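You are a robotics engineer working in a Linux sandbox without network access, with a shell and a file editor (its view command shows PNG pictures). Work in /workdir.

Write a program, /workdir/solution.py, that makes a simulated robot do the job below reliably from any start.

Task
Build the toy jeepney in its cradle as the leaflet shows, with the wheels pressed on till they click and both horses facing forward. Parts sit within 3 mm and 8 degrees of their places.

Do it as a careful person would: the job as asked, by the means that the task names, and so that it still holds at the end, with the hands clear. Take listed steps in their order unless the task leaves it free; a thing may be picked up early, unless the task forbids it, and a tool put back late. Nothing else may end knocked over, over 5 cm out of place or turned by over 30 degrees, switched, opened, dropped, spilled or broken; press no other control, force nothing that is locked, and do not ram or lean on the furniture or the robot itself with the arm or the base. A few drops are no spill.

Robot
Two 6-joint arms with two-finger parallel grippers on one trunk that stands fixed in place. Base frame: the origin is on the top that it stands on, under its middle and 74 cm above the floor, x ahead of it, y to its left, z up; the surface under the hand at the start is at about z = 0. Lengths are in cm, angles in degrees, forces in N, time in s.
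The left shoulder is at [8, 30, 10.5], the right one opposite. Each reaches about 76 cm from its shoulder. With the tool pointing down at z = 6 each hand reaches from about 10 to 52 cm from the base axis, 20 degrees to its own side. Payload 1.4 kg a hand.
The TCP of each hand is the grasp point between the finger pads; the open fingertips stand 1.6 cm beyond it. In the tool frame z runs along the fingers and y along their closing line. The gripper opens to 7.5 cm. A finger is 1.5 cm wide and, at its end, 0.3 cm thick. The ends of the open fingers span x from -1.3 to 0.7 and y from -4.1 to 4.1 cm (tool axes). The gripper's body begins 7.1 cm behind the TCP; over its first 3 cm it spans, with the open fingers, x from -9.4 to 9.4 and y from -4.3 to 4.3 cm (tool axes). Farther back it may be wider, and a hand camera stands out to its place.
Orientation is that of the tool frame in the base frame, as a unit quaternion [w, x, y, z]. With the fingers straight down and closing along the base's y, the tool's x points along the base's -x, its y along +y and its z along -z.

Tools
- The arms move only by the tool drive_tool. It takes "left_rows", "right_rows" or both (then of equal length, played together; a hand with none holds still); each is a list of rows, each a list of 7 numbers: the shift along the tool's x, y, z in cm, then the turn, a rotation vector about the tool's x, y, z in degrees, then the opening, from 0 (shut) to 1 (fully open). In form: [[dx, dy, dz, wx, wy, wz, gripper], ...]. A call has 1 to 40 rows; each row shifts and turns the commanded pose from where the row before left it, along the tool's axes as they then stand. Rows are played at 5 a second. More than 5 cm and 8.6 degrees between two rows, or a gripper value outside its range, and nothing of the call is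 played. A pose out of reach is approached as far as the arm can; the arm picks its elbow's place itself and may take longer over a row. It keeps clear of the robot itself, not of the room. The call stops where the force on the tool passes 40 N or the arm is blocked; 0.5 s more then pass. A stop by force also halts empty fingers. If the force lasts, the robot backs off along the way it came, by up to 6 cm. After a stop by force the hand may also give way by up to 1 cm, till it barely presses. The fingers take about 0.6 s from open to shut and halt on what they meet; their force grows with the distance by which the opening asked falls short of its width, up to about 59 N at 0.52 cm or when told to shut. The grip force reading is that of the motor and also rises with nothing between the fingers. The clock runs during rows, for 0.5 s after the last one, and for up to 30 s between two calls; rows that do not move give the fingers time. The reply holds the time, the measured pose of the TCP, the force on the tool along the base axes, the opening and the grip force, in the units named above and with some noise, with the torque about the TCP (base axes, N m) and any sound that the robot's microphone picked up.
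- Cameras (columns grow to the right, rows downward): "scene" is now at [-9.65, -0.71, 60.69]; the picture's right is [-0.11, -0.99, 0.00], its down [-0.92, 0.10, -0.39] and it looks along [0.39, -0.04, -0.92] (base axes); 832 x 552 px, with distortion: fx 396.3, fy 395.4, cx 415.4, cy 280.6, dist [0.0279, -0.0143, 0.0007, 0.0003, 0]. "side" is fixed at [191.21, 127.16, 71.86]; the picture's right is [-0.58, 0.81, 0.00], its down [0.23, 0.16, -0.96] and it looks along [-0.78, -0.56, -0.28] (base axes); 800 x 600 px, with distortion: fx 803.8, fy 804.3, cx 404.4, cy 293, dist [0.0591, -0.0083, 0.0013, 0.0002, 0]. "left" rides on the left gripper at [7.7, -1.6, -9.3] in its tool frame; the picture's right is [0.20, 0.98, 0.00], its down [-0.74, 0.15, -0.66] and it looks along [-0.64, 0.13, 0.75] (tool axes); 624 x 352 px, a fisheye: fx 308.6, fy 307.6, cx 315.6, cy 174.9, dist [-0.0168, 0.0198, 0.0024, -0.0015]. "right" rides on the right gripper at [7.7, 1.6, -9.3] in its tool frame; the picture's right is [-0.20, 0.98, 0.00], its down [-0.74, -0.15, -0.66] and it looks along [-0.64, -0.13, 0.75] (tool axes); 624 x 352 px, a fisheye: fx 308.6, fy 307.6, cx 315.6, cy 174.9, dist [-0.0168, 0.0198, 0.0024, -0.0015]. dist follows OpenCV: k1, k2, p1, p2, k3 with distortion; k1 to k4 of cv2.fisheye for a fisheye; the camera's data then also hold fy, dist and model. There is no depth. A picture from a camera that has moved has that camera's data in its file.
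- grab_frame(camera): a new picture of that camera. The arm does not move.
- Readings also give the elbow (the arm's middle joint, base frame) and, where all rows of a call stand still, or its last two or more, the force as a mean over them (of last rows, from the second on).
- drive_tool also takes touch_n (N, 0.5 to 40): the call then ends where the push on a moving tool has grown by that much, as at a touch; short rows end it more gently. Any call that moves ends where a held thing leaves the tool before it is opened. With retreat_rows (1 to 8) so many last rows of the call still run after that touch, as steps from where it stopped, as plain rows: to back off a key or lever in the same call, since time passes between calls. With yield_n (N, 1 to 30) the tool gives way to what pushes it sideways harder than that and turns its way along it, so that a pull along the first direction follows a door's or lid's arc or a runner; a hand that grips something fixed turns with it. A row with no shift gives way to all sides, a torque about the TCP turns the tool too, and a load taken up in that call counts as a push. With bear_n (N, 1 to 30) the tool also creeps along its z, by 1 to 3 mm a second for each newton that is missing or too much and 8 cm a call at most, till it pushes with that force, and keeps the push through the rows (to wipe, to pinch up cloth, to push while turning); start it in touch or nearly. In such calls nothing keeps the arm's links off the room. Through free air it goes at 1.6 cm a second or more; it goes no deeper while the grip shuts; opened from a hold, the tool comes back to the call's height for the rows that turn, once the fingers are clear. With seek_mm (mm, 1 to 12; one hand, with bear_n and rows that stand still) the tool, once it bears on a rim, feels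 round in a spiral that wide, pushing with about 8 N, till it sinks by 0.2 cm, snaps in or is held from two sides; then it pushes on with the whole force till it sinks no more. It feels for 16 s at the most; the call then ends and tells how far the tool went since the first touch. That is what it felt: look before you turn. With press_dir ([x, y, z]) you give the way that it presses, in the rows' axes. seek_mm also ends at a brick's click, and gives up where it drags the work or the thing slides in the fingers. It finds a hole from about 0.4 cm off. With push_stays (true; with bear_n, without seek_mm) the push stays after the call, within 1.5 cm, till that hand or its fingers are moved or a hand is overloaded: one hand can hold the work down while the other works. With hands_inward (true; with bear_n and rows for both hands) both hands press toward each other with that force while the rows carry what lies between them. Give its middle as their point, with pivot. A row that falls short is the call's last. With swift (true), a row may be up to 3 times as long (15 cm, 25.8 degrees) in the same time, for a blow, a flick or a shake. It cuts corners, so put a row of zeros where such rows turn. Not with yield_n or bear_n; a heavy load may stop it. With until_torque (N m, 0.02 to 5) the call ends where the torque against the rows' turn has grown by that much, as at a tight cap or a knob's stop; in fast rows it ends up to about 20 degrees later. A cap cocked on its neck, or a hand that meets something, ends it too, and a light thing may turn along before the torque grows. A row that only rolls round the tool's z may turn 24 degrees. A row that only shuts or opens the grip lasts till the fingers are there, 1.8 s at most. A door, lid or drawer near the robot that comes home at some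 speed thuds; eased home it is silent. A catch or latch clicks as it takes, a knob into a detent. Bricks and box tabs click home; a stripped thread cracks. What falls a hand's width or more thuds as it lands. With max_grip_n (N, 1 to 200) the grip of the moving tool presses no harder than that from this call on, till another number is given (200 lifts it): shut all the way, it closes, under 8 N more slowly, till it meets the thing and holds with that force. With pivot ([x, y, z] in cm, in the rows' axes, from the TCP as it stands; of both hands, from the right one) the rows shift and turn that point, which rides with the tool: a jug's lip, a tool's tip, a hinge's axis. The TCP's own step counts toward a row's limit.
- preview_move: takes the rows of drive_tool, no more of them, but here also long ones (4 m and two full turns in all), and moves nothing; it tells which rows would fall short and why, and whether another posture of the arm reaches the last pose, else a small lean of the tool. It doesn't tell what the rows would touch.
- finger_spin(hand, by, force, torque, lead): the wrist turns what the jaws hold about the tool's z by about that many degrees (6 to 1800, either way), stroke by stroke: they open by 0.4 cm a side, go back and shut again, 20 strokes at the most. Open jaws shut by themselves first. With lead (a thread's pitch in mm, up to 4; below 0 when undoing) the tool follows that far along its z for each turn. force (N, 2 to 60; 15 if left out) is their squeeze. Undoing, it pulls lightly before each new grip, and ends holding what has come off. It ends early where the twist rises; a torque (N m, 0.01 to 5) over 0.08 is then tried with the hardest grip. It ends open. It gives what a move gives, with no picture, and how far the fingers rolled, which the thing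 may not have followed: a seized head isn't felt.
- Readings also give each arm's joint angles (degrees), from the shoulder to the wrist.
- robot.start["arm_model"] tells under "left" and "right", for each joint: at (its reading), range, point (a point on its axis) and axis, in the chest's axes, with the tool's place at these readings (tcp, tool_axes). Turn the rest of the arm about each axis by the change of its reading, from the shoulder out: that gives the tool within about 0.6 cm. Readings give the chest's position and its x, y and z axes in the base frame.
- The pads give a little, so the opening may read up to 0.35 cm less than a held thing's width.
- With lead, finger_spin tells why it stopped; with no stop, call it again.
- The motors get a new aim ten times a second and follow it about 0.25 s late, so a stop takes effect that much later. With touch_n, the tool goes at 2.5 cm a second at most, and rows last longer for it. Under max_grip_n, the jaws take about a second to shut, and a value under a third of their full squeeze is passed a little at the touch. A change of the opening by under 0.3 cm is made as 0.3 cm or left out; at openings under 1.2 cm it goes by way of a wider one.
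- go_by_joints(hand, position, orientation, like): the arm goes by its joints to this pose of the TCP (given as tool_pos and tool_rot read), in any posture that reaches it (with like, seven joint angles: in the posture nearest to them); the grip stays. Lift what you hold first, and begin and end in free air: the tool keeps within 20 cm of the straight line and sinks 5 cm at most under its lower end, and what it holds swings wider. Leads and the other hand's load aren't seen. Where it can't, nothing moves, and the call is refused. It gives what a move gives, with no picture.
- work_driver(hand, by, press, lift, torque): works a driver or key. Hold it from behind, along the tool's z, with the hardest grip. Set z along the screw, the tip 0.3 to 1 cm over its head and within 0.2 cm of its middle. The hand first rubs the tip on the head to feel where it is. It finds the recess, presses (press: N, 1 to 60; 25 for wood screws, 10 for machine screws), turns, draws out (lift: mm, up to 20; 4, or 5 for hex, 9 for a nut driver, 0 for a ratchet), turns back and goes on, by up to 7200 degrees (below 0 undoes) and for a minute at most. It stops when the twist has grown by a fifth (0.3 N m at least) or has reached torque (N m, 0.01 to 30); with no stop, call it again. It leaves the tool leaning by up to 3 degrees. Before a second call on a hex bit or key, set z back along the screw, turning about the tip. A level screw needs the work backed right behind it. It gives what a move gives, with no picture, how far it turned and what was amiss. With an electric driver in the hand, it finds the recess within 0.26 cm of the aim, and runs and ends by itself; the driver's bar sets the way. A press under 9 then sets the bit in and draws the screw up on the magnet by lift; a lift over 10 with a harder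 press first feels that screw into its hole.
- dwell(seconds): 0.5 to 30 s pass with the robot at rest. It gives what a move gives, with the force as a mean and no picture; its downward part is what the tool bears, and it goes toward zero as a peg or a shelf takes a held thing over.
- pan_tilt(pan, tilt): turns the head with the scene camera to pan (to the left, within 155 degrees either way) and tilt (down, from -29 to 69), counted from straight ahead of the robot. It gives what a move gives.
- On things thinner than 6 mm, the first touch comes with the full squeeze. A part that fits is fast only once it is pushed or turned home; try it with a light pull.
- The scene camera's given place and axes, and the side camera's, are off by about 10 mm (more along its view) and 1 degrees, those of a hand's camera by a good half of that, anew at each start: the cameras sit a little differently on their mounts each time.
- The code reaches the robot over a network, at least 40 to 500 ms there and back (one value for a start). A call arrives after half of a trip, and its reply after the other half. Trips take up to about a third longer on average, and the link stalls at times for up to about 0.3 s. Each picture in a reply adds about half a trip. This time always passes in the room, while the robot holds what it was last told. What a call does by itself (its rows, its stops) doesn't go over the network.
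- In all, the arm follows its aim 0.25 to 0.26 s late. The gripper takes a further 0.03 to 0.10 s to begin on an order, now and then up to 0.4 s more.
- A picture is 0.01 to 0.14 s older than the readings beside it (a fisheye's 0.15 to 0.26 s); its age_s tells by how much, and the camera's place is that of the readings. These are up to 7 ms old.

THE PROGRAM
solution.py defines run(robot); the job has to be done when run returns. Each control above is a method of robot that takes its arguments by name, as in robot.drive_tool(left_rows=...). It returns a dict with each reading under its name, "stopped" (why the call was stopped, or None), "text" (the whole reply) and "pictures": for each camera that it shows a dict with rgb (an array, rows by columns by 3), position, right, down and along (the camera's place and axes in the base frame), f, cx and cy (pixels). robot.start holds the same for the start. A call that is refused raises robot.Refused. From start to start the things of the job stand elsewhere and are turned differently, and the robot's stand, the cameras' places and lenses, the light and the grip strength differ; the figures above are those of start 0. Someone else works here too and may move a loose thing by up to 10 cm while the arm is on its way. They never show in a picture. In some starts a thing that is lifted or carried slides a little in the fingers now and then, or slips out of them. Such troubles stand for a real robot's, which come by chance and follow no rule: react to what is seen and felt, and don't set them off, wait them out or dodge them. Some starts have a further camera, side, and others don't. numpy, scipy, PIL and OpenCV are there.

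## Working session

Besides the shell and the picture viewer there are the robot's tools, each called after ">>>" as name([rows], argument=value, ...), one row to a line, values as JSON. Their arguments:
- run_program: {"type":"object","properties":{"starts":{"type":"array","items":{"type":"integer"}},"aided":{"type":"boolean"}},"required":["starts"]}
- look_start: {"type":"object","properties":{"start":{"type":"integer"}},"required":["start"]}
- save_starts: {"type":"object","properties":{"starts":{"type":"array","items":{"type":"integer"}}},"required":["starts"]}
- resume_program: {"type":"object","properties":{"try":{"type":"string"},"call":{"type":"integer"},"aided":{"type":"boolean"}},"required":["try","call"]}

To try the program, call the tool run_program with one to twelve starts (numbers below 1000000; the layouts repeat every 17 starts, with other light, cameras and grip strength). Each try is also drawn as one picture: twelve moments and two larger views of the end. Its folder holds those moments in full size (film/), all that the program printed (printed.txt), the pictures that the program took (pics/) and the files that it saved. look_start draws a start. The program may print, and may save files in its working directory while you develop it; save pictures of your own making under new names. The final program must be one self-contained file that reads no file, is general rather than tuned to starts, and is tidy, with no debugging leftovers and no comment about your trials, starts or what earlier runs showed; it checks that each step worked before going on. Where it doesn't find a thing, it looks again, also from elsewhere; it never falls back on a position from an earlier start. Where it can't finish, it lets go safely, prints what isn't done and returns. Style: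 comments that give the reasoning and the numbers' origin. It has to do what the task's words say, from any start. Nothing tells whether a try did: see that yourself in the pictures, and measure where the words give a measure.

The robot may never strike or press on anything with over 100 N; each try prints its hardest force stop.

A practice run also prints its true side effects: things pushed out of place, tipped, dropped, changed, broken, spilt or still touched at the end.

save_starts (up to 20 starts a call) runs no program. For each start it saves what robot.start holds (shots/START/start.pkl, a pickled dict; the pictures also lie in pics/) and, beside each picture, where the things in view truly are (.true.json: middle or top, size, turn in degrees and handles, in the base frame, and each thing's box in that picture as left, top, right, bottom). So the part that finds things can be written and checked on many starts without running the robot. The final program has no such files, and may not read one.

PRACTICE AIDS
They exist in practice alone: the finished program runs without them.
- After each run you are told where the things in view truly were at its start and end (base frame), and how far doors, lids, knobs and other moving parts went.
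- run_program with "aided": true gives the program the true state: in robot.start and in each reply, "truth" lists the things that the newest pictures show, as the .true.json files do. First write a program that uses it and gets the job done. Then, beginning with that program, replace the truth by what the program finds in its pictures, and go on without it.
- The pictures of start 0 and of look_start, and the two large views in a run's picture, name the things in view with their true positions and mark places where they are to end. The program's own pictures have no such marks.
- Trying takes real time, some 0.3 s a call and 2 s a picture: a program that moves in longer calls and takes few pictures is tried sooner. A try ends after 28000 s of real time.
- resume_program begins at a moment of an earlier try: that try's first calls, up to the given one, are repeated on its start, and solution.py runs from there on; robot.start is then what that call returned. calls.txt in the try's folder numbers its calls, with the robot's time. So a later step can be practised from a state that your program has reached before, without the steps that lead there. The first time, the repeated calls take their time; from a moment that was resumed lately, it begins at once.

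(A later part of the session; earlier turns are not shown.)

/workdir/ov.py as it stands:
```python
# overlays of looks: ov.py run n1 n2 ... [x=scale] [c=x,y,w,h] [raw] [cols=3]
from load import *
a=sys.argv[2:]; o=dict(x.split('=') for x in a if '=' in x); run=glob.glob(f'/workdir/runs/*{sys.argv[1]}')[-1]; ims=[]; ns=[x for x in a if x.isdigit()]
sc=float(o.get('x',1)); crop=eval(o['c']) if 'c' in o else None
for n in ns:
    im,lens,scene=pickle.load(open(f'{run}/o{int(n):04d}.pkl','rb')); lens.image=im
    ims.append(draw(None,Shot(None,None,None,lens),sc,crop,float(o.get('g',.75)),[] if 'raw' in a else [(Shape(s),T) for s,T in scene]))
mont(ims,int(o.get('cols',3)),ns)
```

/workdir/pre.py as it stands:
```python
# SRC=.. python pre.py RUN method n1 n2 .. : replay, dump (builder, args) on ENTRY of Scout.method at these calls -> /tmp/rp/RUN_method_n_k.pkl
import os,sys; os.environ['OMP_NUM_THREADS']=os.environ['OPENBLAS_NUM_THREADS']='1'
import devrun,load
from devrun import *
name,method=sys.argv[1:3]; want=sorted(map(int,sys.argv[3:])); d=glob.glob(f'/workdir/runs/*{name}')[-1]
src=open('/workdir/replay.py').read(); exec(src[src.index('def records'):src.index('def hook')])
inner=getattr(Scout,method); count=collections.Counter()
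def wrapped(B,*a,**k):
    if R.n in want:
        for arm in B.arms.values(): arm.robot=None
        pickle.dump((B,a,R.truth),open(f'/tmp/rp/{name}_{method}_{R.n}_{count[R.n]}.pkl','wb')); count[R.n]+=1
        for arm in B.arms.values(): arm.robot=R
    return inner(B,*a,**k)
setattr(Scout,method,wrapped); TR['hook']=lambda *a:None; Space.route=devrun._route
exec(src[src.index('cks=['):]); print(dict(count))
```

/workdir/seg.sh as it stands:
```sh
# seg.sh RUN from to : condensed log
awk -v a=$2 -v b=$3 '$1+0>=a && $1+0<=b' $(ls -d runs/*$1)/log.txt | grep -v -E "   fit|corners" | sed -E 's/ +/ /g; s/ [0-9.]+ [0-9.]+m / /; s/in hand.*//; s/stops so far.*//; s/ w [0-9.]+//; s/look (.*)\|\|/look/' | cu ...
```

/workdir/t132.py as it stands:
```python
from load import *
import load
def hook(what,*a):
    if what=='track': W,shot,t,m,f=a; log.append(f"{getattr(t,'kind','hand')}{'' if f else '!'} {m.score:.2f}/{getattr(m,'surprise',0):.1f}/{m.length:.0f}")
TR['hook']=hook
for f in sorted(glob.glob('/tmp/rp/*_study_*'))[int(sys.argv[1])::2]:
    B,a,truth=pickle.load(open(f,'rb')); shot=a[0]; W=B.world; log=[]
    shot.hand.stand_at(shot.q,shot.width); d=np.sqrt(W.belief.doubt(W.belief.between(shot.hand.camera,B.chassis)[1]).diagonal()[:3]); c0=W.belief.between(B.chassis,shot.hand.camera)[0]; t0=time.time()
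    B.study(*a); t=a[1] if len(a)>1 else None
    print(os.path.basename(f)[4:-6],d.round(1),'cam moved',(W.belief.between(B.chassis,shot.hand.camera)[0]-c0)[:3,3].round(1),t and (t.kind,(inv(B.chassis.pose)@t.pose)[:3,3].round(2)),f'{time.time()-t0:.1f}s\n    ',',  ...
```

```bash
cd /workdir && bash seg.sh 022_start199 470 565 260
```

```text
 470 l rows 4 lag 0.02 -0.11 0.15 | 0.2 0.0 0.4 F -0 0 0 
 471 look true 11.8 -22.1 2.6 yaw -86 err 0.12 -0.20 -0.09
 472 l rows 4 lag 0.08 -0.06 0.11 | -0.1 0.1 0.2 F -1 1 1 
 473 look true 11.8 -22.1 2.6 yaw -86 err 0.12 -0.23 -0.09
 474 l rows 5 lag 0.08 -0.14 0.13 | 0.1 0.1 -0.2 F 0 1 1 
 475 l rows 2 lag 0.00 -0.12 0.04 | 0.1 0.1 -0.2 F 0 -1 2 
 475 gripped 0.5 of 0.58 off 0.07 0.07 0.08 | -0.2 0.1 0.4
 476 l rows 4 lag 0.00 -0.08 -0.23 | 0.0 0.0 -0.4 F 1 -1 -1 
 477 look true 11.8 -22.2 3.8 yaw -86 err 0.12 -0.16 -0.06
 478 l rows 19 lag 0.20 -0.08 0.07 | 0.3 0.2 0.2 F 2 0 1 
 479 look true -10.6 -1.0 12.7 yaw -4 err 0.01 -0.14 0.04
 480 l rows 4 lag -0.09 0.11 0.02 | 0.2 -0.3 0.1 F 2 0 2 
 481 look true -11.0 -1.4 10.9 yaw -5 err -0.02 -0.13 0.01
 482 l rows 2 lag -0.15 0.10 -0.07 | 0.1 -0.5 0.3 F 0 -2 -1 
 483 l rows 2 lag -0.10 0.09 -0.10 | -0.0 -0.5 0.5 F -1 -2 -2 
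 483 hover 0.06 -0.14 1.01 | -0.1 -0.0 0.2 
 484 l rows 7 lag -0.01 0.15 0.14 | -0.1 -0.0 0.3 F 2 0 10 
 484 peck 0.08 -0.11 0.51 | -0.1 -0.4 -0.2 aim 0.00 0.00 0.00 
 485 l rows 3 lag 0.06 0.24 0.16 | -0.2 0.4 0.7 F 1 1 13 
 485 seated 0.08 -0.13 0.23 | -0.2 -0.4 0.5 
 486 l rows 2 lag 0.11 0.30 0.03 | -0.2 0.4 1.1 F -1 -0 6 
 487 l rows 2 lag 0.15 0.35 -0.09 | -0.1 0.4 1.6 F 0 1 6 
 487 seated 0.07 -0.10 0.22 | -0.0 0.0 0.4 
 488 l rows 7 lag 0.19 0.18 -0.19 | -0.1 0.2 0.2 F 0 -2 -1 
 489 look true -10.7 -1.5 10.0 yaw -3 err 0.06 -0.12 0.03
 489 LEFT horse 0.09 -0.05 0.12 | 7.4 -1.4 2.6
 489 MOVE horse left cost 1.8 grip -0.30 0.00 2.82 | 0.0 170.0 0.0 skew 0 0 0 to bonnet
 490 l rows 17 lag -0.32 -0.10 -0.05 | -0.0 -0.6 -0.5 F -4 -3 -1 
 491 look true 11.1 18.2 2.6 yaw 88 err -0.19 0.19 -0.00
 492 l rows 2 lag -0.33 0.02 -0.08 | 0.1 -0.5 -0.1 F 2 -0 -1 
 493 l rows 4 lag -0.05 0.05 0.03 | -0.1 -0.2 0.2 F 0 -0 2 
 494 look true 11.1 18.2 2.6 yaw 88 err -0.19 0.21 -0.00
 495 l rows 2 lag -0.05 0.14 -0.00 | -0.3 -0.4 0.1 F -3 -3 1 
 496 l rows 5 lag -0.16 0.16 -0.05 | -0.3 -0.2 0.1 F -0 -1 3 
 497 l rows 2 lag -0.20 0.15 -0.05 | -0.3 -0.3 0.1 F 0 1 2 
 497 gripped 0.5 of 0.58 off 0.13 0.01 0.05 | 0.0 -0.0 -0.1
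 498 l rows 4 lag -0.17 0.13 -0.25 | -0.2 -0.3 0.3 F 1 1 -2 
 499 look true 11.1 18.3 3.8 yaw 88 err -0.22 0.12 0.08
 500 l rows 17 lag 0.21 -0.02 -0.13 | -0.2 -0.1 0.0 F 2 0 1 
 501 look true -10.5 1.8 12.6 yaw -1 err -0.07 -0.14 -0.03
 502 l rows 4 lag 0.05 -0.05 -0.05 | -0.0 -0.0 0.2 F 1 -2 2 
 503 look true -10.8 1.7 11.1 yaw -1 err -0.06 -0.10 -0.04
 504 l rows 2 lag 0.06 -0.03 -0.11 | 0.1 -0.1 -0.1 F -1 0 1 
 504 hover 0.02 -0.01 0.99 | 0.1 0.1 -0.2 
 505 l rows 7 lag 0.11 0.02 -0.10 | 0.2 -0.2 -0.2 F 0 0 2 
 505 peck 0.06 -0.06 0.28 | 0.1 0.0 -0.1 aim 0.00 0.00 0.00 
 506 l rows 3 lag 0.08 0.06 -0.07 | 0.1 0.0 0.4 F 2 -1 4 
 506 seated -0.03 -0.05 0.10 | -0.2 -0.2 0.6 
 506 seated -0.03 -0.05 0.10 | -0.2 -0.2 0.6 
 507 l rows 8 lag 0.09 0.04 -0.26 | 0.4 0.0 0.2 F -0 -2 -2 
 508 look true -10.7 1.7 10.0 yaw -1 err -0.04 -0.13 -0.09
 508 LEFT horse 0.00 0.00 0.00 | 0.0 0.0 0.0
 509 l rows 21 lag -0.31 0.05 -0.11 | -0.3 -0.3 -0.3 F 2 -2 -4 
 510 r rows 22 lag -0.03 -0.30 0.09 | 0.3 -0.1 -0.4 F -1 -5 -4 
 511 look true -10.7 1.7 10.0 yaw -1 err -1.19 -0.43 0.06
 511 LEFT horse -1.08 -0.29 0.15 | 0.5 -1.8 -0.7
 512 r rows 11 lag -0.34 0.13 -0.13 | -0.0 -0.4 0.3 F 1 5 1 
 513 look true -10.7 1.7 10.0 yaw -1 err -2.07 -0.27 0.36
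 513 LEFT horse -1.06 -0.26 0.18 | 0.4 -2.0 -0.7
 513 SETBACK the horse does not sit right
 513 MOVE horse left cost 10.0 grip -0.30 0.00 2.82 | 0.0 170.0 0.0 skew 0 0 0 to bonnet
 514 r rows 18 lag -0.09 0.04 -0.26 | -0.5 0.3 -0.7 F 1 -1 -2 
 515 l rows 21 lag 0.25 -0.13 -0.05 | 0.4 0.1 0.6 F -0 2 3 
 516 look true -10.7 1.7 10.0 yaw -1 err -0.91 -0.26 0.79
 517 l rows 3 lag 0.07 -0.00 -0.20 | -0.2 0.0 -0.2 F -1 -0 -3 
 518 l rows 2 lag 0.09 0.14 -0.17 | -0.2 0.1 -0.2 F -0 2 2 
 519 look true -10.7 1.7 10.0 yaw -1 err -0.90 -0.26 0.82
 520 l rows 5 lag 0.05 0.08 -0.14 | -0.2 -0.1 -0.1 F -0 1 2 
 521 l rows 2 lag 0.06 0.09 -0.13 | -0.2 -0.1 -0.1 F -0 1 -0 
 521 gripped 0.5 of 0.58 off 0.01 0.04 -0.04 | 0.0 0.1 -0.0
 522 l rows 5 lag 0.12 0.01 -0.25 | -0.2 0.1 -0.1 F -1 1 -2 
 523 look true -10.7 1.7 11.4 yaw -1 err -0.61 -0.16 0.65
 524 l rows 3 lag 0.06 0.05 -0.16 | -0.5 0.3 -0.4 F -2 1 -3 
 525 look true -10.2 1.7 11.9 yaw -1 err -0.52 -0.14 0.58
 526 l rows 4 lag 0.03 0.05 -0.13 | -0.5 0.0 -0.3 F 0 1 5 
 527 look true -10.4 1.7 10.6 yaw -1 err -0.42 -0.21 0.53
 527 hover 0.01 -0.05 1.08 | 0.1 0.2 -0.1 
 528 l rows 7 lag -0.03 0.15 0.38 | -0.4 -0.1 0.3 F 0 -2 25 
 528 peck -0.12 -0.08 0.77 | 0.0 0.1 0.6 aim 0.00 0.00 0.00 
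 529 l rows 8 lag -0.03 0.19 0.43 | -0.3 -0.0 0.3 F 0 -2 24 
 529 peck -0.01 -0.04 0.82 | 0.1 -0.0 0.4 aim 0.07 0.03 -0.00 
 530 l rows 8 lag 0.04 0.22 0.46 | -0.2 0.1 0.3 F -1 1 23 
 530 peck 0.16 0.00 0.86 | 0.2 -0.1 0.2 aim 0.13 0.07 -0.00 
 531 l rows 3 lag 0.20 0.11 -0.08 | -0.1 0.0 0.6 F 0 -2 -1 
 532 look true -10.2 1.9 10.7 yaw -1 err -0.41 -0.17 0.47
 533 l rows 2 lag 0.14 -0.06 0.01 | -0.1 -0.0 0.5 F -0 -1 1 
 534 l rows 2 lag 0.02 -0.14 0.03 | -0.1 -0.1 0.0 F -0 1 2 
 535 l rows 2 lag -0.09 -0.09 0.01 | 0.1 -0.3 -0.3 F 0 3 5 
 535 hover -0.16 0.11 1.02 | 0.3 0.2 -0.3 
 536 l rows 7 lag -0.24 -0.01 0.46 | 0.6 -0.9 0.1 F -1 -2 25 
 536 peck -0.28 0.11 0.69 | 0.4 0.6 0.5 aim -0.05 0.15 0.00 
 537 l rows 8 lag -0.28 -0.02 0.44 | 0.7 -0.8 0.3 F -1 -2 25 
 537 peck -0.16 0.08 0.67 | 0.2 0.1 0.4 aim -0.01 0.09 0.00 
 538 l rows 8 lag -0.18 0.05 0.54 | 0.3 -0.5 0.3 F -2 1 23 
 538 peck 0.08 0.02 0.78 | -0.2 -0.2 0.1 aim 0.05 0.11 0.00 
 539 l rows 3 lag -0.03 -0.08 0.14 | 0.1 -0.2 0.5 F 0 -1 -1 
 540 look true -10.1 2.1 10.9 yaw -1 err -0.44 -0.23 0.34
 541 l rows 2 lag 0.02 -0.01 0.17 | 0.1 0.3 0.0 F 1 2 1 
 542 l rows 2 lag 0.02 0.10 0.11 | -0.1 0.1 -0.1 F 0 0 1 
 543 l rows 2 lag -0.01 0.15 0.05 | -0.3 -0.0 0.1 F 0 -2 -0 
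 543 hover 0.06 0.12 0.98 | -0.2 0.1 0.1 
 544 l rows 7 lag -0.12 0.31 0.42 | -0.0 -0.1 0.1 F -1 0 26 
 544 peck -0.08 0.04 0.62 | 0.2 0.1 0.1 aim 0.08 0.18 0.00 
 545 l rows 8 lag 0.05 0.24 0.50 | 0.0 0.0 0.2 F -2 -1 22 
 545 peck 0.15 0.22 0.73 | 0.1 -0.1 0.2 aim 0.06 0.23 0.00 
 546 l rows 8 lag 0.01 0.21 0.15 | -0.1 -0.0 -0.0 F -0 2 5 
 546 peck -0.21 -0.10 0.37 | 0.0 -0.0 -0.2 aim -0.26 -0.11 0.00 
 547 l rows 3 lag 0.03 0.24 0.26 | 0.1 0.3 -0.2 F 0 1 17 
 547 seated -0.24 -0.14 0.20 | 0.1 -0.3 -0.2 
 547 seated -0.24 -0.14 0.20 | 0.1 -0.3 -0.2 
 548 l rows 7 lag 0.08 0.17 -0.14 | -0.0 0.0 0.0 F -1 1 -2 
 549 look true -10.7 1.5 10.0 yaw 0 err -0.10 0.06 0.03
 549 LEFT horse 0.00 0.00 0.00 | 0.0 0.0 0.0
 550 l rows 21 lag -0.25 0.02 0.15 | -0.1 0.3 -0.1 F 2 -2 -5 
 551 r rows 22 lag 0.16 0.05 -0.07 | -0.1 -0.0 -0.3 F -2 -9 -6 
 552 look true -10.7 1.5 10.0 yaw 0 err -0.81 -0.31 0.27
 552 LEFT horse 0.03 0.07 0.12 | -0.9 0.7 -0.0
 553 r rows 8 lag 0.03 -0.27 -0.10 | 0.5 -0.2 -0.3 F -1 -2 -3 
 554 look true -8.7 0.0 6.8 yaw 0 err -0.76 -0.18 0.07
 554 LEFT bonnet -0.64 -0.17 0.09 | 0.3 1.0 0.7
 555 r rows 16 lag -0.09 0.17 -0.07 | -0.0 -0.2 0.2 F -0 -4 -3 
 556 look true -8.7 0.0 6.8 yaw 0 err -0.83 -0.04 0.12
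 556 LEFT bonnet -0.69 -0.02 0.14 | 0.5 0.5 0.2
 557 r rows 14 lag -0.19 0.11 0.16 | -0.1 -0.2 -0.2 F -1 0 2 
 558 look true -8.7 0.0 6.8 yaw 0 err -0.65 0.12 0.00
 558 LEFT bonnet -0.51 0.15 0.02 | 0.7 0.6 0.4
 558 WRONG bonnet
 558 MOVE bonnet left cost 31.2 grip -1.79 1.35 4.97 | -122.0 122.0 10.7 skew 0 0 0 to chassis
 559 r rows 22 lag 0.12 0.13 -0.08 | -0.2 0.2 -0.0 F 1 1 -2 
 560 l rows 15 lag -0.01 0.22 0.14 | -0.2 0.1 -0.0 F -0 3 1 
 561 look true -8.7 0.0 6.8 yaw 0 err -0.27 0.24 -0.21
 562 l rows 4 lag -0.15 0.15 -0.08 | 0.4 0.2 0.6 F 2 -0 2 
 563 look true -8.7 0.0 6.8 yaw 0 err -0.26 0.20 -0.20
 564 l rows 2 lag -0.10 0.09 -0.17 | 0.4 0.2 0.3 F 1 -1 -2 
 565 l rows 5 lag -0.20 -0.06 0.12 | 0.3 0.1 -0.1 F 1 0 11 
```

```bash
cd /workdir && cat src/b_kit.py | sed -n 1,141p; cat devrun.py | head -120
```

```text
# ----------------------------------------------------------------------------------------------
# The kit, as measured from close pictures. Each part's frame has the jeepney's front towards -x
# and z = 0 at its underside; a wheel's origin is its middle, with the hub towards +y.
# ----------------------------------------------------------------------------------------------
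SIDES = (-1, 1)
DECK, RAIL_TOP, WALL = 4.78, 5.49, 0.23
AXLES_X, AXLE_Z, AXLE_TIP, COLLAR = (-8.9, 7.1), 3.0, 5.4, 4.33
BOARD_TOP = 0.8


def chassis_solids():
    solids = [box(-12.57, 12.3, -4.17, 4.17, 3.65, DECK, BLACK),
              box(-13.36, -12.76, -4.46, 4.46, 3.5, 4.4, CHROME),      # bumper
              box(12.3, 13.38, -1.72, 1.72, 3.75, 3.95, CHROME),        # rear step
              box(-11.55, 11.37, -2.6, 2.6, 0, 1.94, WOOD),            # cradle
              box(-11.55, 11.37, -2.6, 2.6, 1.94, 3.65, ANY)]
    solids += socket(-4.39, 0, 0.47, 3.17, WALL, DECK, RAIL_TOP, BLACK)
    for s in SIDES:
        solids += socket(4.19, s * 3.55, 7.61, 0.47, WALL, DECK, RAIL_TOP, BLACK, flush=s)
        for x in AXLES_X:
            solids += [box(x - 0.7, x + 0.7, s * 2.6, s * 4.2, 2.28, 3.65, BLACK),
                       rod((x, AXLE_Z), 0.57, 1, s * 4.2, s * COLLAR, CHROME),
                       rod((x, AXLE_Z), 0.26, 1, s * COLLAR, s * AXLE_TIP, CHROME, 0.22, 8)]
    for peg in [(2.2, 1.95), (2.2, -1.95), (9.2, 1.95), (9.2, -1.95), (-10.6, 0), (-6.8, 0)]:
        solids += [rod(peg, 0.29, 2, DECK, 5.39, WOOD, sides=10), rod(peg, 0.29, 2, 5.39, 5.62, WOOD, 0.18, 10)]
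    return solids


def board_slots(side):
    """Kind, place and half opening of the slots in the parts board on that side of the chassis."""
    def slot(kind, x, y, degrees, z, half):
        return kind, flat(x, side * y, degrees * DEG, z), half
    hub_out = 0 if side > 0 else 180
    return [slot("wheel", -8.5, -4.0, hub_out, 3.0, (1.76, 0.84)), slot("wheel", 0, -4.0, hub_out, 3.0, (1.76, 0.84)),
            slot("panel", -4.0, 4.0, 0, BOARD_TOP, (7.66, 0.49)),
            slot("horse", 9.55, 4.8, 90 * side, BOARD_TOP, (0.48, 1.04)),
            slot("windscreen" if side > 0 else "sign", 9.5, -3.0, 0, BOARD_TOP, (0.5, 3.2 if side > 0 else 2.74))]


def board_solids(side):
    solids = [box(-12.42, 12.42, -6.43, 6.43, 0, BOARD_TOP, WOOD)]
    for _, T, half in board_slots(side):
        solids += socket(*T[:2, 3], *half, WALL, BOARD_TOP, 1.52, WOOD, WOOD)
    return solids


def bonnet_solids():
    solids = [box(-3.47, 3.57, -2.73, 2.73, 0, 3.31, RED), box(-3.63, -3.47, -1.49, 1.49, 0.53, 2.9, ANY)]
    for s in SIDES:
        solids += [box(-2.86, 2.71, s * 2.73, s * 5.59, 0.78, 1.02, YELLOW),
                   rod((s * 2.16, 2.2), 0.47, 0, -3.75, -3.47, CHROME)]
        solids += socket(-1.79, s * 1.6, 1.02, 0.51, 0.2, 3.31, 4.0, RED)
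    return solids


def roof_solids():
    solids = [box(-8.94, 8.94, -4.29, 4.29, 0.54, 1.16, BLUE), box(-2.54, 5.3, -1.96, 1.96, 1.16, 2.87, WOOD)]
    solids += [box(x - 0.14, x + 0.14, -1.98, 1.98, 1.16, 2.89, BLACK) for x in (-0.81, 3.64)]
    solids += socket(-7.08, 0, 0.47, 2.73, WALL, 1.16, 1.74, BLUE)
    for s in SIDES:
        solids += [box(-8.59, 9.0, s * 4.04, s * 4.3, 0, 0.54, YELLOW),
                   box(-5.65, 8.29, s * 3.83, s * 4.17, 1.16, 1.62, mirroring(BLUE, CHROME))]
    return solids


def panel_solids():
    painted = [DECAL, CHROME, DECAL, CHROME, CHROME, CHROME]        # on the broad faces only
    bands = [(0, 0.8, CHROME), (0.8, 2.55, painted), (2.55, 3.18, CHROME), (5.47, 6.17, YELLOW)]
    return [box(-7.46, 7.46, -0.33, 0.33, *band) for band in bands] + \
           [box(x - 0.25, x + 0.25, -0.33, 0.33, 3.18, 5.47, CHROME) for x in (-7.21, -3.6, 0, 3.6, 7.21)]


def windscreen_solids():
    return [box(-0.33, 0.33, -3.03, 3.03, 0, 3.61, RED), box(-0.33, 0.33, -3.03, 3.03, 5.65, 6.15, RED),
            box(-0.1, 0.1, -2.7, 2.7, 3.61, 5.65, ANY)] + \
           [box(-0.33, 0.33, y - 0.18, y + 0.18, 3.61, 5.65, CHROME) for y in (-2.85, 0, 2.85)]


def wheel_solids():
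    shoulders = [rod((0, 0), 2.18, 1, s * 0.5, s * 0.67, BLACK, 1.92, 24) for s in SIDES]
    return [rod((0, 0), 2.18, 1, -0.5, 0.5, BLACK, sides=24), *shoulders,
            rod((0, 0), 1.33, 1, 0.67, 0.7, YELLOW, sides=16), rod((0, 0), 0.79, 1, 0.7, 0.73, CHROME)]


def horse_solids():
    outlines = [[(-0.9, 0.8), (-0.62, 0.8), (-0.52, 1.62), (-1.0, 1.62)],       # forelegs
                [(0.6, 0.8), (0.88, 0.8), (0.88, 1.62), (0.53, 1.62)],          # hind legs
                [(-1.0, 1.62), (0.88, 1.62), (0.88, 2.42), (-1.08, 2.42)],      # body
                [(-1.08, 2.42), (-0.42, 2.42), (-0.92, 3.6), (-1.13, 2.83)],    # neck
                [(-1.63, 2.9), (-1.5, 2.7), (-1.13, 2.83), (-0.92, 3.6)],       # head
                [(0.88, 1.88), (1.33, 1.4), (1.36, 1.8), (0.88, 2.42)]]         # tail
    return [box(-0.9, 0.9, -0.38, 0.38, 0, 0.8, CHROME)] + [prism(o, 1, -0.29, 0.29, CHROME) for o in outlines]


SHAPES = {kind: Shape(solids) for kind, solids in {
    "chassis": chassis_solids(), "left board": board_solids(1), "right board": board_solids(-1),
    "bonnet": bonnet_solids(), "roof": roof_solids(), "panel": panel_solids(),
    "windscreen": windscreen_solids(), "horse": horse_solids(), "wheel": wheel_solids(),
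    "bench": [box(-4.97, 4.97, -0.78, 0.78, 0, 1.23, WOOD), box(-4.91, 4.91, -0.74, 0.74, 1.23, 2.12, GREEN)],
    "sign": [box(-0.33, 0.33, -2.56, 2.56, 0, 2.59, CREAM)],
    "leaflet": [prism([(-9.65, 0), (9.65, 0), (5.6, 26.5), (5.3, 26.5)], 1, -21, 21, PAPER)],
}.items()}


# The ways (rotation vectors, degrees) in which a part can lie, besides standing upright.
TUMBLED = {"wheel": [(90, 0, 0), (-90, 0, 0)], "sign": [(0, 90, 0)], "windscreen": [(0, 90, 0)], "panel": [(90, 0, 0)],
           "horse": [(90, 0, 0), (-90, 0, 0), (0, -76, 0), (0, 73, 0), (0, 128, 0), (0, 147, 0)],
           "bench": [(90, 0, 0), (180, 0, 0)], "bonnet": [(0, 170.5, 0), (0, 90, 0), (0, -84, 0)]}


def resting(kind, degrees):
    """The pose of a part that lies on the table over the origin, turned by this rotation vector."""
    shape, R = SHAPES[kind], rot(np.array(degrees) * DEG)
    middle = R @ shape.centre
    return pose(R, (-middle[0], -middle[1], -(shape.a @ R[2]).min()))


# The robot's own bodies that show in pictures: the fingers' slides, an arm's foot, the head's pole.
SLIDES = Shape([box(-9.0, 0.6, -4.5, 4.5, -9.0, -6.2, FINGER)])
FOOT = Shape([box(-3.8, 3.8, -10.2, 10.2, 0, 0.6, FINGER), rod((0, 0), 5.2, 2, 0.6, 14, FINGER)])
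POLE = Shape([rod((0, 0), 4.6, 2, 0, 4.5, ANY), rod((0, 0), 3.4, 2, 4.5, 11, FINGER),
              prism([(-3, -2), (1.5, -2), (1.5, 2), (-3, 2)], 2, 11, 66, FINGER,
                    [(-17, -2), (-12, -2), (-12, 2), (-17, 2)])])


OPEN = 7.5
PAD = np.array([-0.1, 0, 0.9])      # the point between the pads, near their tips, that goes on a part


def hand_shape(width):
    """Both fingers in the tool frame: wedges with a straight front edge at +x."""
    sections = [(1.6, -0.68, 0, 0.29), (-1.04, -2.92, 0.06, 0.73), (-4.7, -6.25, 0.3, 2.25), (-6.6, -8.6, 0.3, 2.6)]
    solids = []
    for s in SIDES:
        rings = [[(x, s * (width / 2 + y)) for x, y in ((0.54, inner), (0.54, outer), (back, outer), (back, inner))]
                 for _, back, inner, outer in sections]
        solids += [prism(rings[k], 2, sections[k][0], sections[k + 1][0], FINGER, rings[k + 1]) for k in range(3)]
    return Shape(solids)
"""Development harness: logging, overlays, checkpoints."""
import load,pickle,time,os,traceback
from load import *
class Rec:
    def __init__(s,robot): s.r=robot; s.start=robot.start; s.Refused=robot.Refused; s.n=0; s.t0=time.time(); s.limit=1e18; s.truth={}; s.clock=0; s.f=open('rec.pkl','wb'); s.note(robot.start); pickle.dump(('start',None,robot.start),s.f)
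    def note(s,r):
        s.clock=r.get('clock',s.clock)
        if 'truth' in r: s.truth=r['truth']
    def __getattr__(s,k):
        if k.startswith('__'): raise AttributeError(k)
        def call(**a):
            if time.time()>s.limit or os.path.exists('/workdir/STOP'): raise TimeUp
            r=getattr(s.r,k)(**a); s.n+=1; s.note(r); pickle.dump((k,a,r),s.f); s.f.flush(); return r
        return call
LOG=None; R=None
def log(*a): print(*a,file=LOG,flush=True)
def f(v,n=2): return ' '.join(f'{x:.{n}f}' for x in np.ravel(v))
def fT(T): d=untwist(T); return f(d[:3])+' | '+f(d[3:]/DEG,1)
TRK=[]; AT={}; STOP_IF_LOST=False
def vs_truth(B,things):
    """believed minus true middle, in the chassis frame"""
    ch=[t for t in R.truth if 'chassis' in t['name']]
    if ch: R.ch=ch[0]
    if not things or 'ch' not in R.__dict__: return ''
    C=flat(*R.ch['centre'][:2],R.ch['yaw']*DEG); th=things[0]; c=[t for t in R.truth if NAMES.get(t['name'])==th.kind]
    if not c or not th.known: return ''
    p=apply(inv(B.chassis.pose)@th.pose,th.shape.centre)-(B.chassis.shape.centre[0],0,0); t=min(c,key=lambda t:np.linalg.norm(apply(inv(C),t['centre'])-p))
    return '|| true '+f(apply(inv(C),t['centre']),1)+f" yaw {t['yaw']-R.ch['yaw']:.0f} err "+f(p-apply(inv(C),t['centre']))+('' if R.ch['centre'][2]==3.8 else f" CHASSIS z {R.ch['centre'][2]}")
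def hook(what,*a):
    t=f'{R.n:4d} {R.clock:6.1f} {(time.time()-R.t0)/60:5.1f}m'
    if what=='play':
        arm,rows,o=a; r=arm.reply; n=arm.name; extra=[l for l in r['text'].split('\n') if not l.startswith(('left','right','clock','chest','head','truth'))]
        log(t,n[0],f'rows {len(rows)}',{k:v for k,v in o.items() if k!='press_dir'} or '','lag',fT(inv(arm.reading)@arm.command),'F',f(r[n+'_ft_force'],0),'w',arm.width,r['stopped'] or '',' '.join(extra)[:300])
    elif what=='track':
        W,shot,th,m,found=a
        if m.length: TRK.append(f"{getattr(th,'kind','hand')}{'' if found else '!'} {m.score:.2f}/{m.surprise:.1f}/{m.length:.0f}")
    elif what=='look':
        B,shot,things,found=a; log(t,'  look',', '.join(TRK),vs_truth(B,things)); TRK.clear()
        pickle.dump((shot.view.image.clip(0,255).astype(np.uint8),shot.hand.lens,[(sh.solids,T) for sh,T in B.world.scene(shot.hand)]),open(f'o{R.n:04d}.pkl','wb'))
    elif what=='fit':
        W,shot,th,m,place=a; log(t,'  fit',th.kind,f(m.lying[:2,3],0),f'{yaw_of(m.lying)/DEG:.0f} {m.score:.2f}/{m.evidence:.1f}')
    elif what=='horse':
        W,shots,place,(sc,T)=a; log(t,'  horse',len(shots),f(place,1),f'{sc:.2f}','' if T is None else f(apply(T,SHAPES['horse'].centre),1)+' up '+f(T[2,:3])+f' y {np.arctan2(T[1,1],T[0,1])/DEG:.0f}')
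        if len(shots)>1:
            out=[]
            for s in shots: s.hand.stand_at(s.q,s.width); out.append((s.view.image.clip(0,255).astype(np.uint8),s.hand.lens,[(sh.solids,X) for sh,X in W.scene(s.hand)]))
            pickle.dump((out,place),open(f'h{R.n:04d}.pkl','wb'))
    elif what=='move':
        B,m=a; TRK.clear(); log(t,'MOVE',m.part.kind,m.hand.name,f'cost {m.cost:.1f}','grip',fT(m.grip),'skew',f(rotvec(m.skew[:3,:3])/DEG,0),'to',getattr(m.seat and m.seat.holder,'kind','table'))
    elif what=='gripped':
        B,arm,m=a; log(t,'  gripped',arm.width,'of',m.width,'off',fT(inv(m.part.pose@m.grip@m.skew)@arm.hand.pose))
    elif what in('seated','hover','peck'):
        B,arm,seat=a; log(t,'  '+what,fT(inv(seat_pose(seat))@arm.load.pose),*(['aim',f(B.aside@seat_pose(seat)[:3,:3])] if what=='peck' else []),'in hand',fT(arm.load.local))
    elif what=='step':
        B,k=a; save(B,k)
        if k in AT: AT[k](B)
    elif what=='left':
        B,part,seat=a; log(t,'  LEFT',part.kind,fT(inv(seat_pose(seat))@part.pose))
    elif what=='SETBACK' and 'was not found' in a[0] and STOP_IF_LOST: log(t,'   SETBACK',a[0]); raise TimeUp
    else: log(t,'  ',what,*[x if isinstance(x,(str,int)) else f(x) for x in a if isinstance(x,(str,int,float,np.ndarray))])
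def begin(robot):
    global LOG,R
    LOG=open('log.txt','w'); R=Rec(robot); TR['hook']=hook; return R
def save(B,name):
    for a in B.arms.values(): a.robot=None; a.reply={k:v for k,v in a.reply.items() if k not in('pictures','truth')}
    pickle.dump((B,R.n),open(f'ck_{name}.pkl','wb')); log('CHECKPOINT',name,'call',R.n)
    for a in B.arms.values(): a.robot=R
def restore(path):
    B,R.n=pickle.load(open(path,'rb'))
    for a in B.arms.values(): a.robot=R
    return B
class TimeUp(BaseException): pass
def main(robot,order=None,minutes=1e9):
    R=begin(robot); R.limit=time.time()+60*minutes
    try:
        if order is None: load.run(R)
        else: B=Builder(R); B.survey(); steps=B.steps()
        for k in order or ():
            if callable(k): k(B); continue
            part,seat=steps[k]; save(B,k)
            try: B.mount(part)
            except Exception as e:
                log(traceback.format_exc()); print(k,part.kind,repr(e))
                if not isinstance(e,(Setback,Defeat)) or any(a.load for a in B.arms.values()): break
    except TimeUp: print('time up')
    except Exception: log(traceback.format_exc()); print(traceback.format_exc())
    log('END real',time.time()-R.t0,'cpu',time.process_time())
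_route=Space.route
def _dbg(S,a,b,*x):
    r=_route(S,a,b,*x)
    if r is None:
        log('NOWAY',S.hand.name,a/DEG,b/DEG,'clear',S.clearance(np.array([a,b])),'room',S.hand.links.room(np.array([a,b]))/DEG,'\n exits',S.clearance(np.array(S.exits(a))),S.clearance(np.array(S.exits(b))),S.hand.pose_at(a)[:3,3],S.hand.pose_at(b)[:3,3])
        c,rad=arm_balls(S.hand,np.array([a,b]),S.width,S.load)
        for sh,T in S.bodies:
            g=[gaps(x,rad,[(sh,T)]) for x in c]
            if min(map(min,g))<1: log('   near',[k for k,v in SHAPES.items() if v is sh],[f'{x.min():.2f} ball {x.argmin()}/{len(x)}' for x in g])
    return r
Space.route=_dbg
def verdict(tag):
    """true poses in the chassis frame"""
    R.grab_frame(camera='scene'); ch=[t for t in R.truth if 'chassis' in t['name']]
    if not ch: return log('VERDICT',tag,'no chassis')
    C=flat(*ch[0]['centre'][:2],ch[0]['yaw']*DEG)
    log('VERDICT',tag,'; '.join(f"{NAMES.get(t['name'],t['name'])} {f(apply(inv(C),t['centre']),1)} y{(t['yaw']-ch[0]['yaw']+180)%360-180:.0f}" for t in R.truth if NAMES.get(t['name']) in FACES))
def drop_horse(B,how):
    horse=B.stock[1][3] if how%2 else B.stock[-1][3]; B.built.discard(horse)
    move=Planner(B.world,horse).to_stop(); arm=B.use(move.hand); B.pick(move)
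    if how%3:
        q,room=arm.hand.posture(shift((3+2*(how%3))*UP)@seat_pose(move.seat)@inv(horse.local)); arm.travel(q)
    else: arm.glide(shift(1.5*UP+2.5*B.chassis.pose[:3,1]*(1 if how%2 else -1))@arm.hand.pose)
    horse.fall(); arm.open_to(3); log('DROPPED'); verdict('dropped')
    B.mount(horse); B.make_good(list(B.seats)[6:]); B.clear_hands(); verdict('again')
```

```bash
cd /workdir && awk '$1+0>=508 && $1+0<=558' runs/022_start199/log.txt | grep -E "look|corners" | grep -E "^ *(508|511|513|516|549|552|554|556|558)" | sed -E 's/ +/ /g' | cut -c1-420; python ov.py 022_start199 511 513 552 554 556 558 cols=2 >/dev/null 2>&1; ls -la v/m.jpg
```

```text
 508 884.5 47.0m look hand 0.82/0.2/597, roof 0.59/1.0/283, chassis 0.75/0.8/157, windscreen 0.51/0.9/76, sign 0.89/0.8/62, wheel 0.81/0.4/25, bonnet 0.71/1.1/710, horse! 0.19/3.7/65, left board 0.80/1.3/630 || true -10.7 1.7 10.0 yaw -1 err -0.04 -0.13 -0.09
 511 895.1 47.3m look hand 0.46/0.7/769, chassis! 0.04/1.2/109, bonnet! 0.28/2.5/316, horse 0.54/4.5/46 || true -10.7 1.7 10.0 yaw -1 err -1.19 -0.43 0.06
 511 895.1 47.3m corners 0.32 0.34 0.47 0.49 0.07 -0.26 -0.11 | 0.48 0.51 0.47 0.48 0.44 0.28 0.31 | -1.14 -0.30
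 513 898.6 47.4m look hand 0.53/0.6/881, chassis! 0.34/2.2/436, bonnet 0.65/1.2/230, horse! 0.21/0.6/22, right board 0.67/2.7/265 || true -10.7 1.7 10.0 yaw -1 err -2.07 -0.27 0.36
 513 898.6 47.4m corners 0.38 0.40 0.56 0.57 0.06 -0.29 -0.10 | 0.48 0.50 0.46 0.48 0.44 0.27 0.31 | -1.12 -0.27
 516 912.1 47.8m look hand 0.82/0.2/613, chassis 0.62/2.1/116, windscreen 0.40/1.0/76, sign 0.91/1.9/57, wheel 1.00/0.4/33, bonnet 0.74/2.8/507, horse 0.48/4.7/66 || true -10.7 1.7 10.0 yaw -1 err -0.91 -0.26 0.79
 549 960.0 50.7m look hand 0.80/0.2/593, roof 0.64/1.1/208, chassis 0.75/0.9/140, windscreen 0.47/0.6/74, sign 0.96/0.8/57, wheel 0.84/0.3/21, bonnet 0.73/0.9/650, horse! 0.28/2.8/69, left board 0.84/1.1/564 || true -10.7 1.5 10.0 yaw 0 err -0.10 0.06 0.03
 552 971.2 51.0m look hand 0.45/0.5/761, chassis! 0.20/1.3/133, bonnet 0.49/1.3/338, horse 0.59/0.9/47 || true -10.7 1.5 10.0 yaw 0 err -0.81 -0.31 0.27
 552 971.2 51.0m corners 0.37 0.34 0.31 0.28 -0.13 0.09 -0.00 | 0.30 0.35 0.28 0.32 0.39 0.22 0.20 | 0.05 0.10
 554 974.5 51.1m look hand 0.58/1.0/787, roof 0.55/2.4/650, chassis! 0.33/2.3/190, sign 0.65/0.8/83, bonnet 0.50/1.4/318, right board 0.69/3.8/440 || true -8.7 0.0 6.8 yaw 0 err -0.76 -0.18 0.07
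 554 974.5 51.1m corners 0.37 0.45 0.04 0.12 0.04 0.14 0.09 | 0.47 0.47 0.52 0.51 0.08 0.16 0.12 | -0.60 -0.18
 556 979.3 51.3m look hand 0.46/0.5/833, chassis 0.38/1.7/404, bonnet 0.49/2.5/318, right board 0.81/1.8/342 || true -8.7 0.0 6.8 yaw 0 err -0.83 -0.04 0.12
 556 979.3 51.3m corners 0.40 0.53 0.23 0.35 0.07 0.08 0.03 | 0.21 0.23 0.19 0.21 0.06 0.08 0.08 | -0.67 -0.04
 558 983.8 51.4m look hand 0.48/0.7/664, roof 0.70/1.6/1017, wheel 0.38/5.3/454, panel 0.43/2.1/288, chassis! 0.34/1.9/250, windscreen 0.60/0.4/77, sign! 0.07/0.2/67, bonnet 0.49/1.4/400, right board 0.80/2.6/156 || true -8.7 0.0 6.8 yaw 0 err -0.65 0.12 0.00
 558 983.8 51.4m corners 0.06 0.26 -0.15 0.04 0.11 0.09 0.06 | 0.13 0.14 0.11 0.13 0.04 0.05 0.07 | -0.49 0.12
-rw-r--r-- 1 agent agent 389695 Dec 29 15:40 v/m.jpg
```

View /workdir/v/m.jpg

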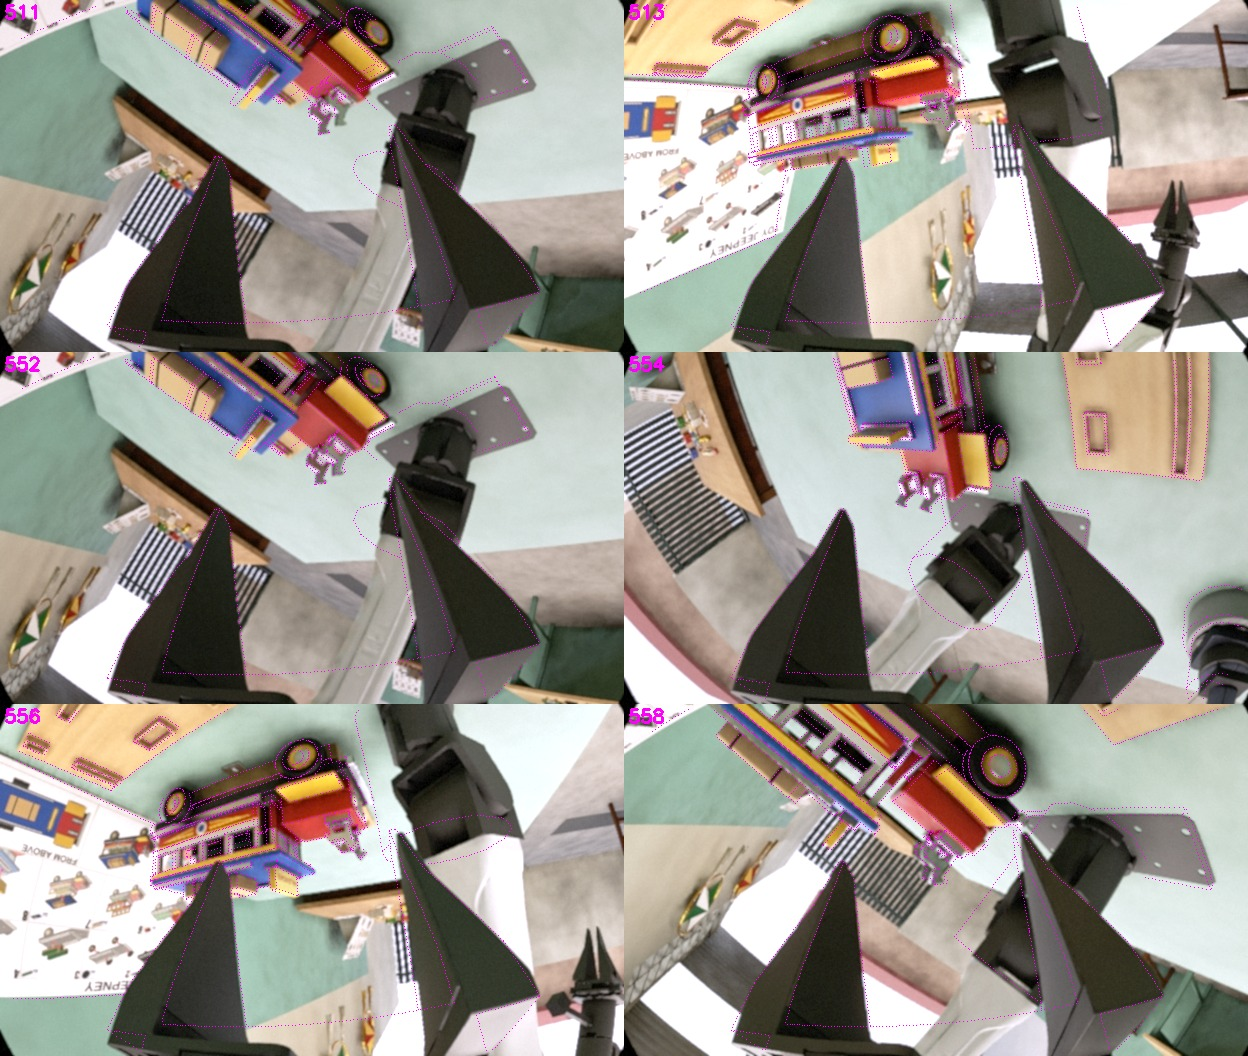

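```bash
cd /workdir && export OMP_NUM_THREADS=1 OPENBLAS_NUM_THREADS=1; ls /tmp/rp | head -40; rm -f /tmp/rp/*; time SRC=src_022 python pre.py 022_start199 study 511 513 552 554 556 558 2>&1 | tail -3; python t132.py 0; python t132.py 1
```

```text
018_start134_191.pkl
018_start134_193.pkl
018_start134_195.pkl
018_start134_197.pkl
018_start134_202.pkl
018_start134_204.pkl
018_start134_240.pkl
018_start134_242.pkl
019_start157_106.pkl
019_start157_255.pkl
019_start157_257.pkl
019_start157_259.pkl
019_start157_26.pkl
019_start157_30.pkl
019_start157_62.pkl
019_start158_study_367_0.pkl
019_start165_study_359_0.pkl
019_start166_study_441_0.pkl
019_start169_study_365_0.pkl
019_start169_study_367_0.pkl
020_start171_study_351_0.pkl
020_start171_study_365_0.pkl
020_start171_study_367_0.pkl
020_start171_study_369_0.pkl
020_start176_study_171_0.pkl
020_start180_find_in_20_0.pkl
020_start180_find_in_20_1.pkl
020_start180_find_in_20_2.pkl
020_start180_find_in_20_3.pkl
020_start180_find_in_20_4.pkl
020_start180_find_in_20_5.pkl
020_start180_find_in_20_6.pkl
020_start180_find_in_20_7.pkl
020_start180_find_in_20_8.pkl
020_start180_find_in_45_0.pkl
020_start181_study_277_0.pkl
020_start186_study_377_0.pkl
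Setback with the horse: the horse does not sit right.
The horse is in place.
{511: 1, 513: 1, 552: 1, 554: 1, 556: 1, 558: 1}
start199_study_511 [0.2 0.2 0.2] cam moved [0.1 0.  0. ] ('horse', array([-11.67,   1.27,   8.26])) 0.3s
     hand 0.46/0.7/769, chassis! 0.04/1.2/109, bonnet! 0.28/2.5/316, horse 0.54/4.5/46, right board! 0.00/0.0/0
start199_study_552 [0.2 0.2 0.1] cam moved [-0.  0. -0.] ('horse', array([-11.44,   1.16,   8.47])) 0.3s
     hand 0.45/0.5/761, chassis! 0.20/1.3/133, bonnet 0.49/1.3/338, horse 0.59/0.9/47, right board! 0.00/0.0/0
start199_study_556 [0.1 0.2 0.1] cam moved [ 0.  -0.1 -0. ] ('bonnet', array([-9.45, -0.02,  4.92])) 0.3s
     hand 0.46/0.5/833, chassis 0.38/1.7/404, bonnet 0.49/2.5/318, right board 0.81/1.8/342
start199_study_513 [0.1 0.2 0.3] cam moved [-0.   0.1  0.2] ('horse', array([-12.53,   1.49,   8.56])) 0.6s
     hand 0.53/0.6/881, chassis! 0.34/2.2/436, bonnet 0.65/1.2/230, horse! 0.21/0.6/22, right board 0.67/2.7/265
start199_study_554 [0.2 0.2 0.1] cam moved [ 0.   0.  -0.2] ('bonnet', array([-9.4 , -0.17,  4.87])) 0.3s
     hand 0.58/1.0/787, roof 0.55/2.4/650, chassis! 0.33/2.3/190, sign 0.65/0.8/83, bonnet 0.50/1.4/318, right board 0.69/3.8/440
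start199_study_558 [0.1 0.1 0.1] cam moved [0.3 0.2 0.1] ('bonnet', array([-9.27,  0.15,  4.8 ])) 0.4s
     hand 0.48/0.7/664, roof 0.70/1.6/1017, wheel 0.38/5.3/454, panel 0.43/2.1/288, chassis! 0.34/1.9/250, windscreen 0.60/0.4/77, sign! 0.07/0.2/67, bench! 0.00/0.0/0, wheel! 0.00/0.0/0, bonnet 0.49/1.4/400, right board 0.80/2.6/156
real	0m17.840s
user	0m17.533s
sys	0m0.316s
```

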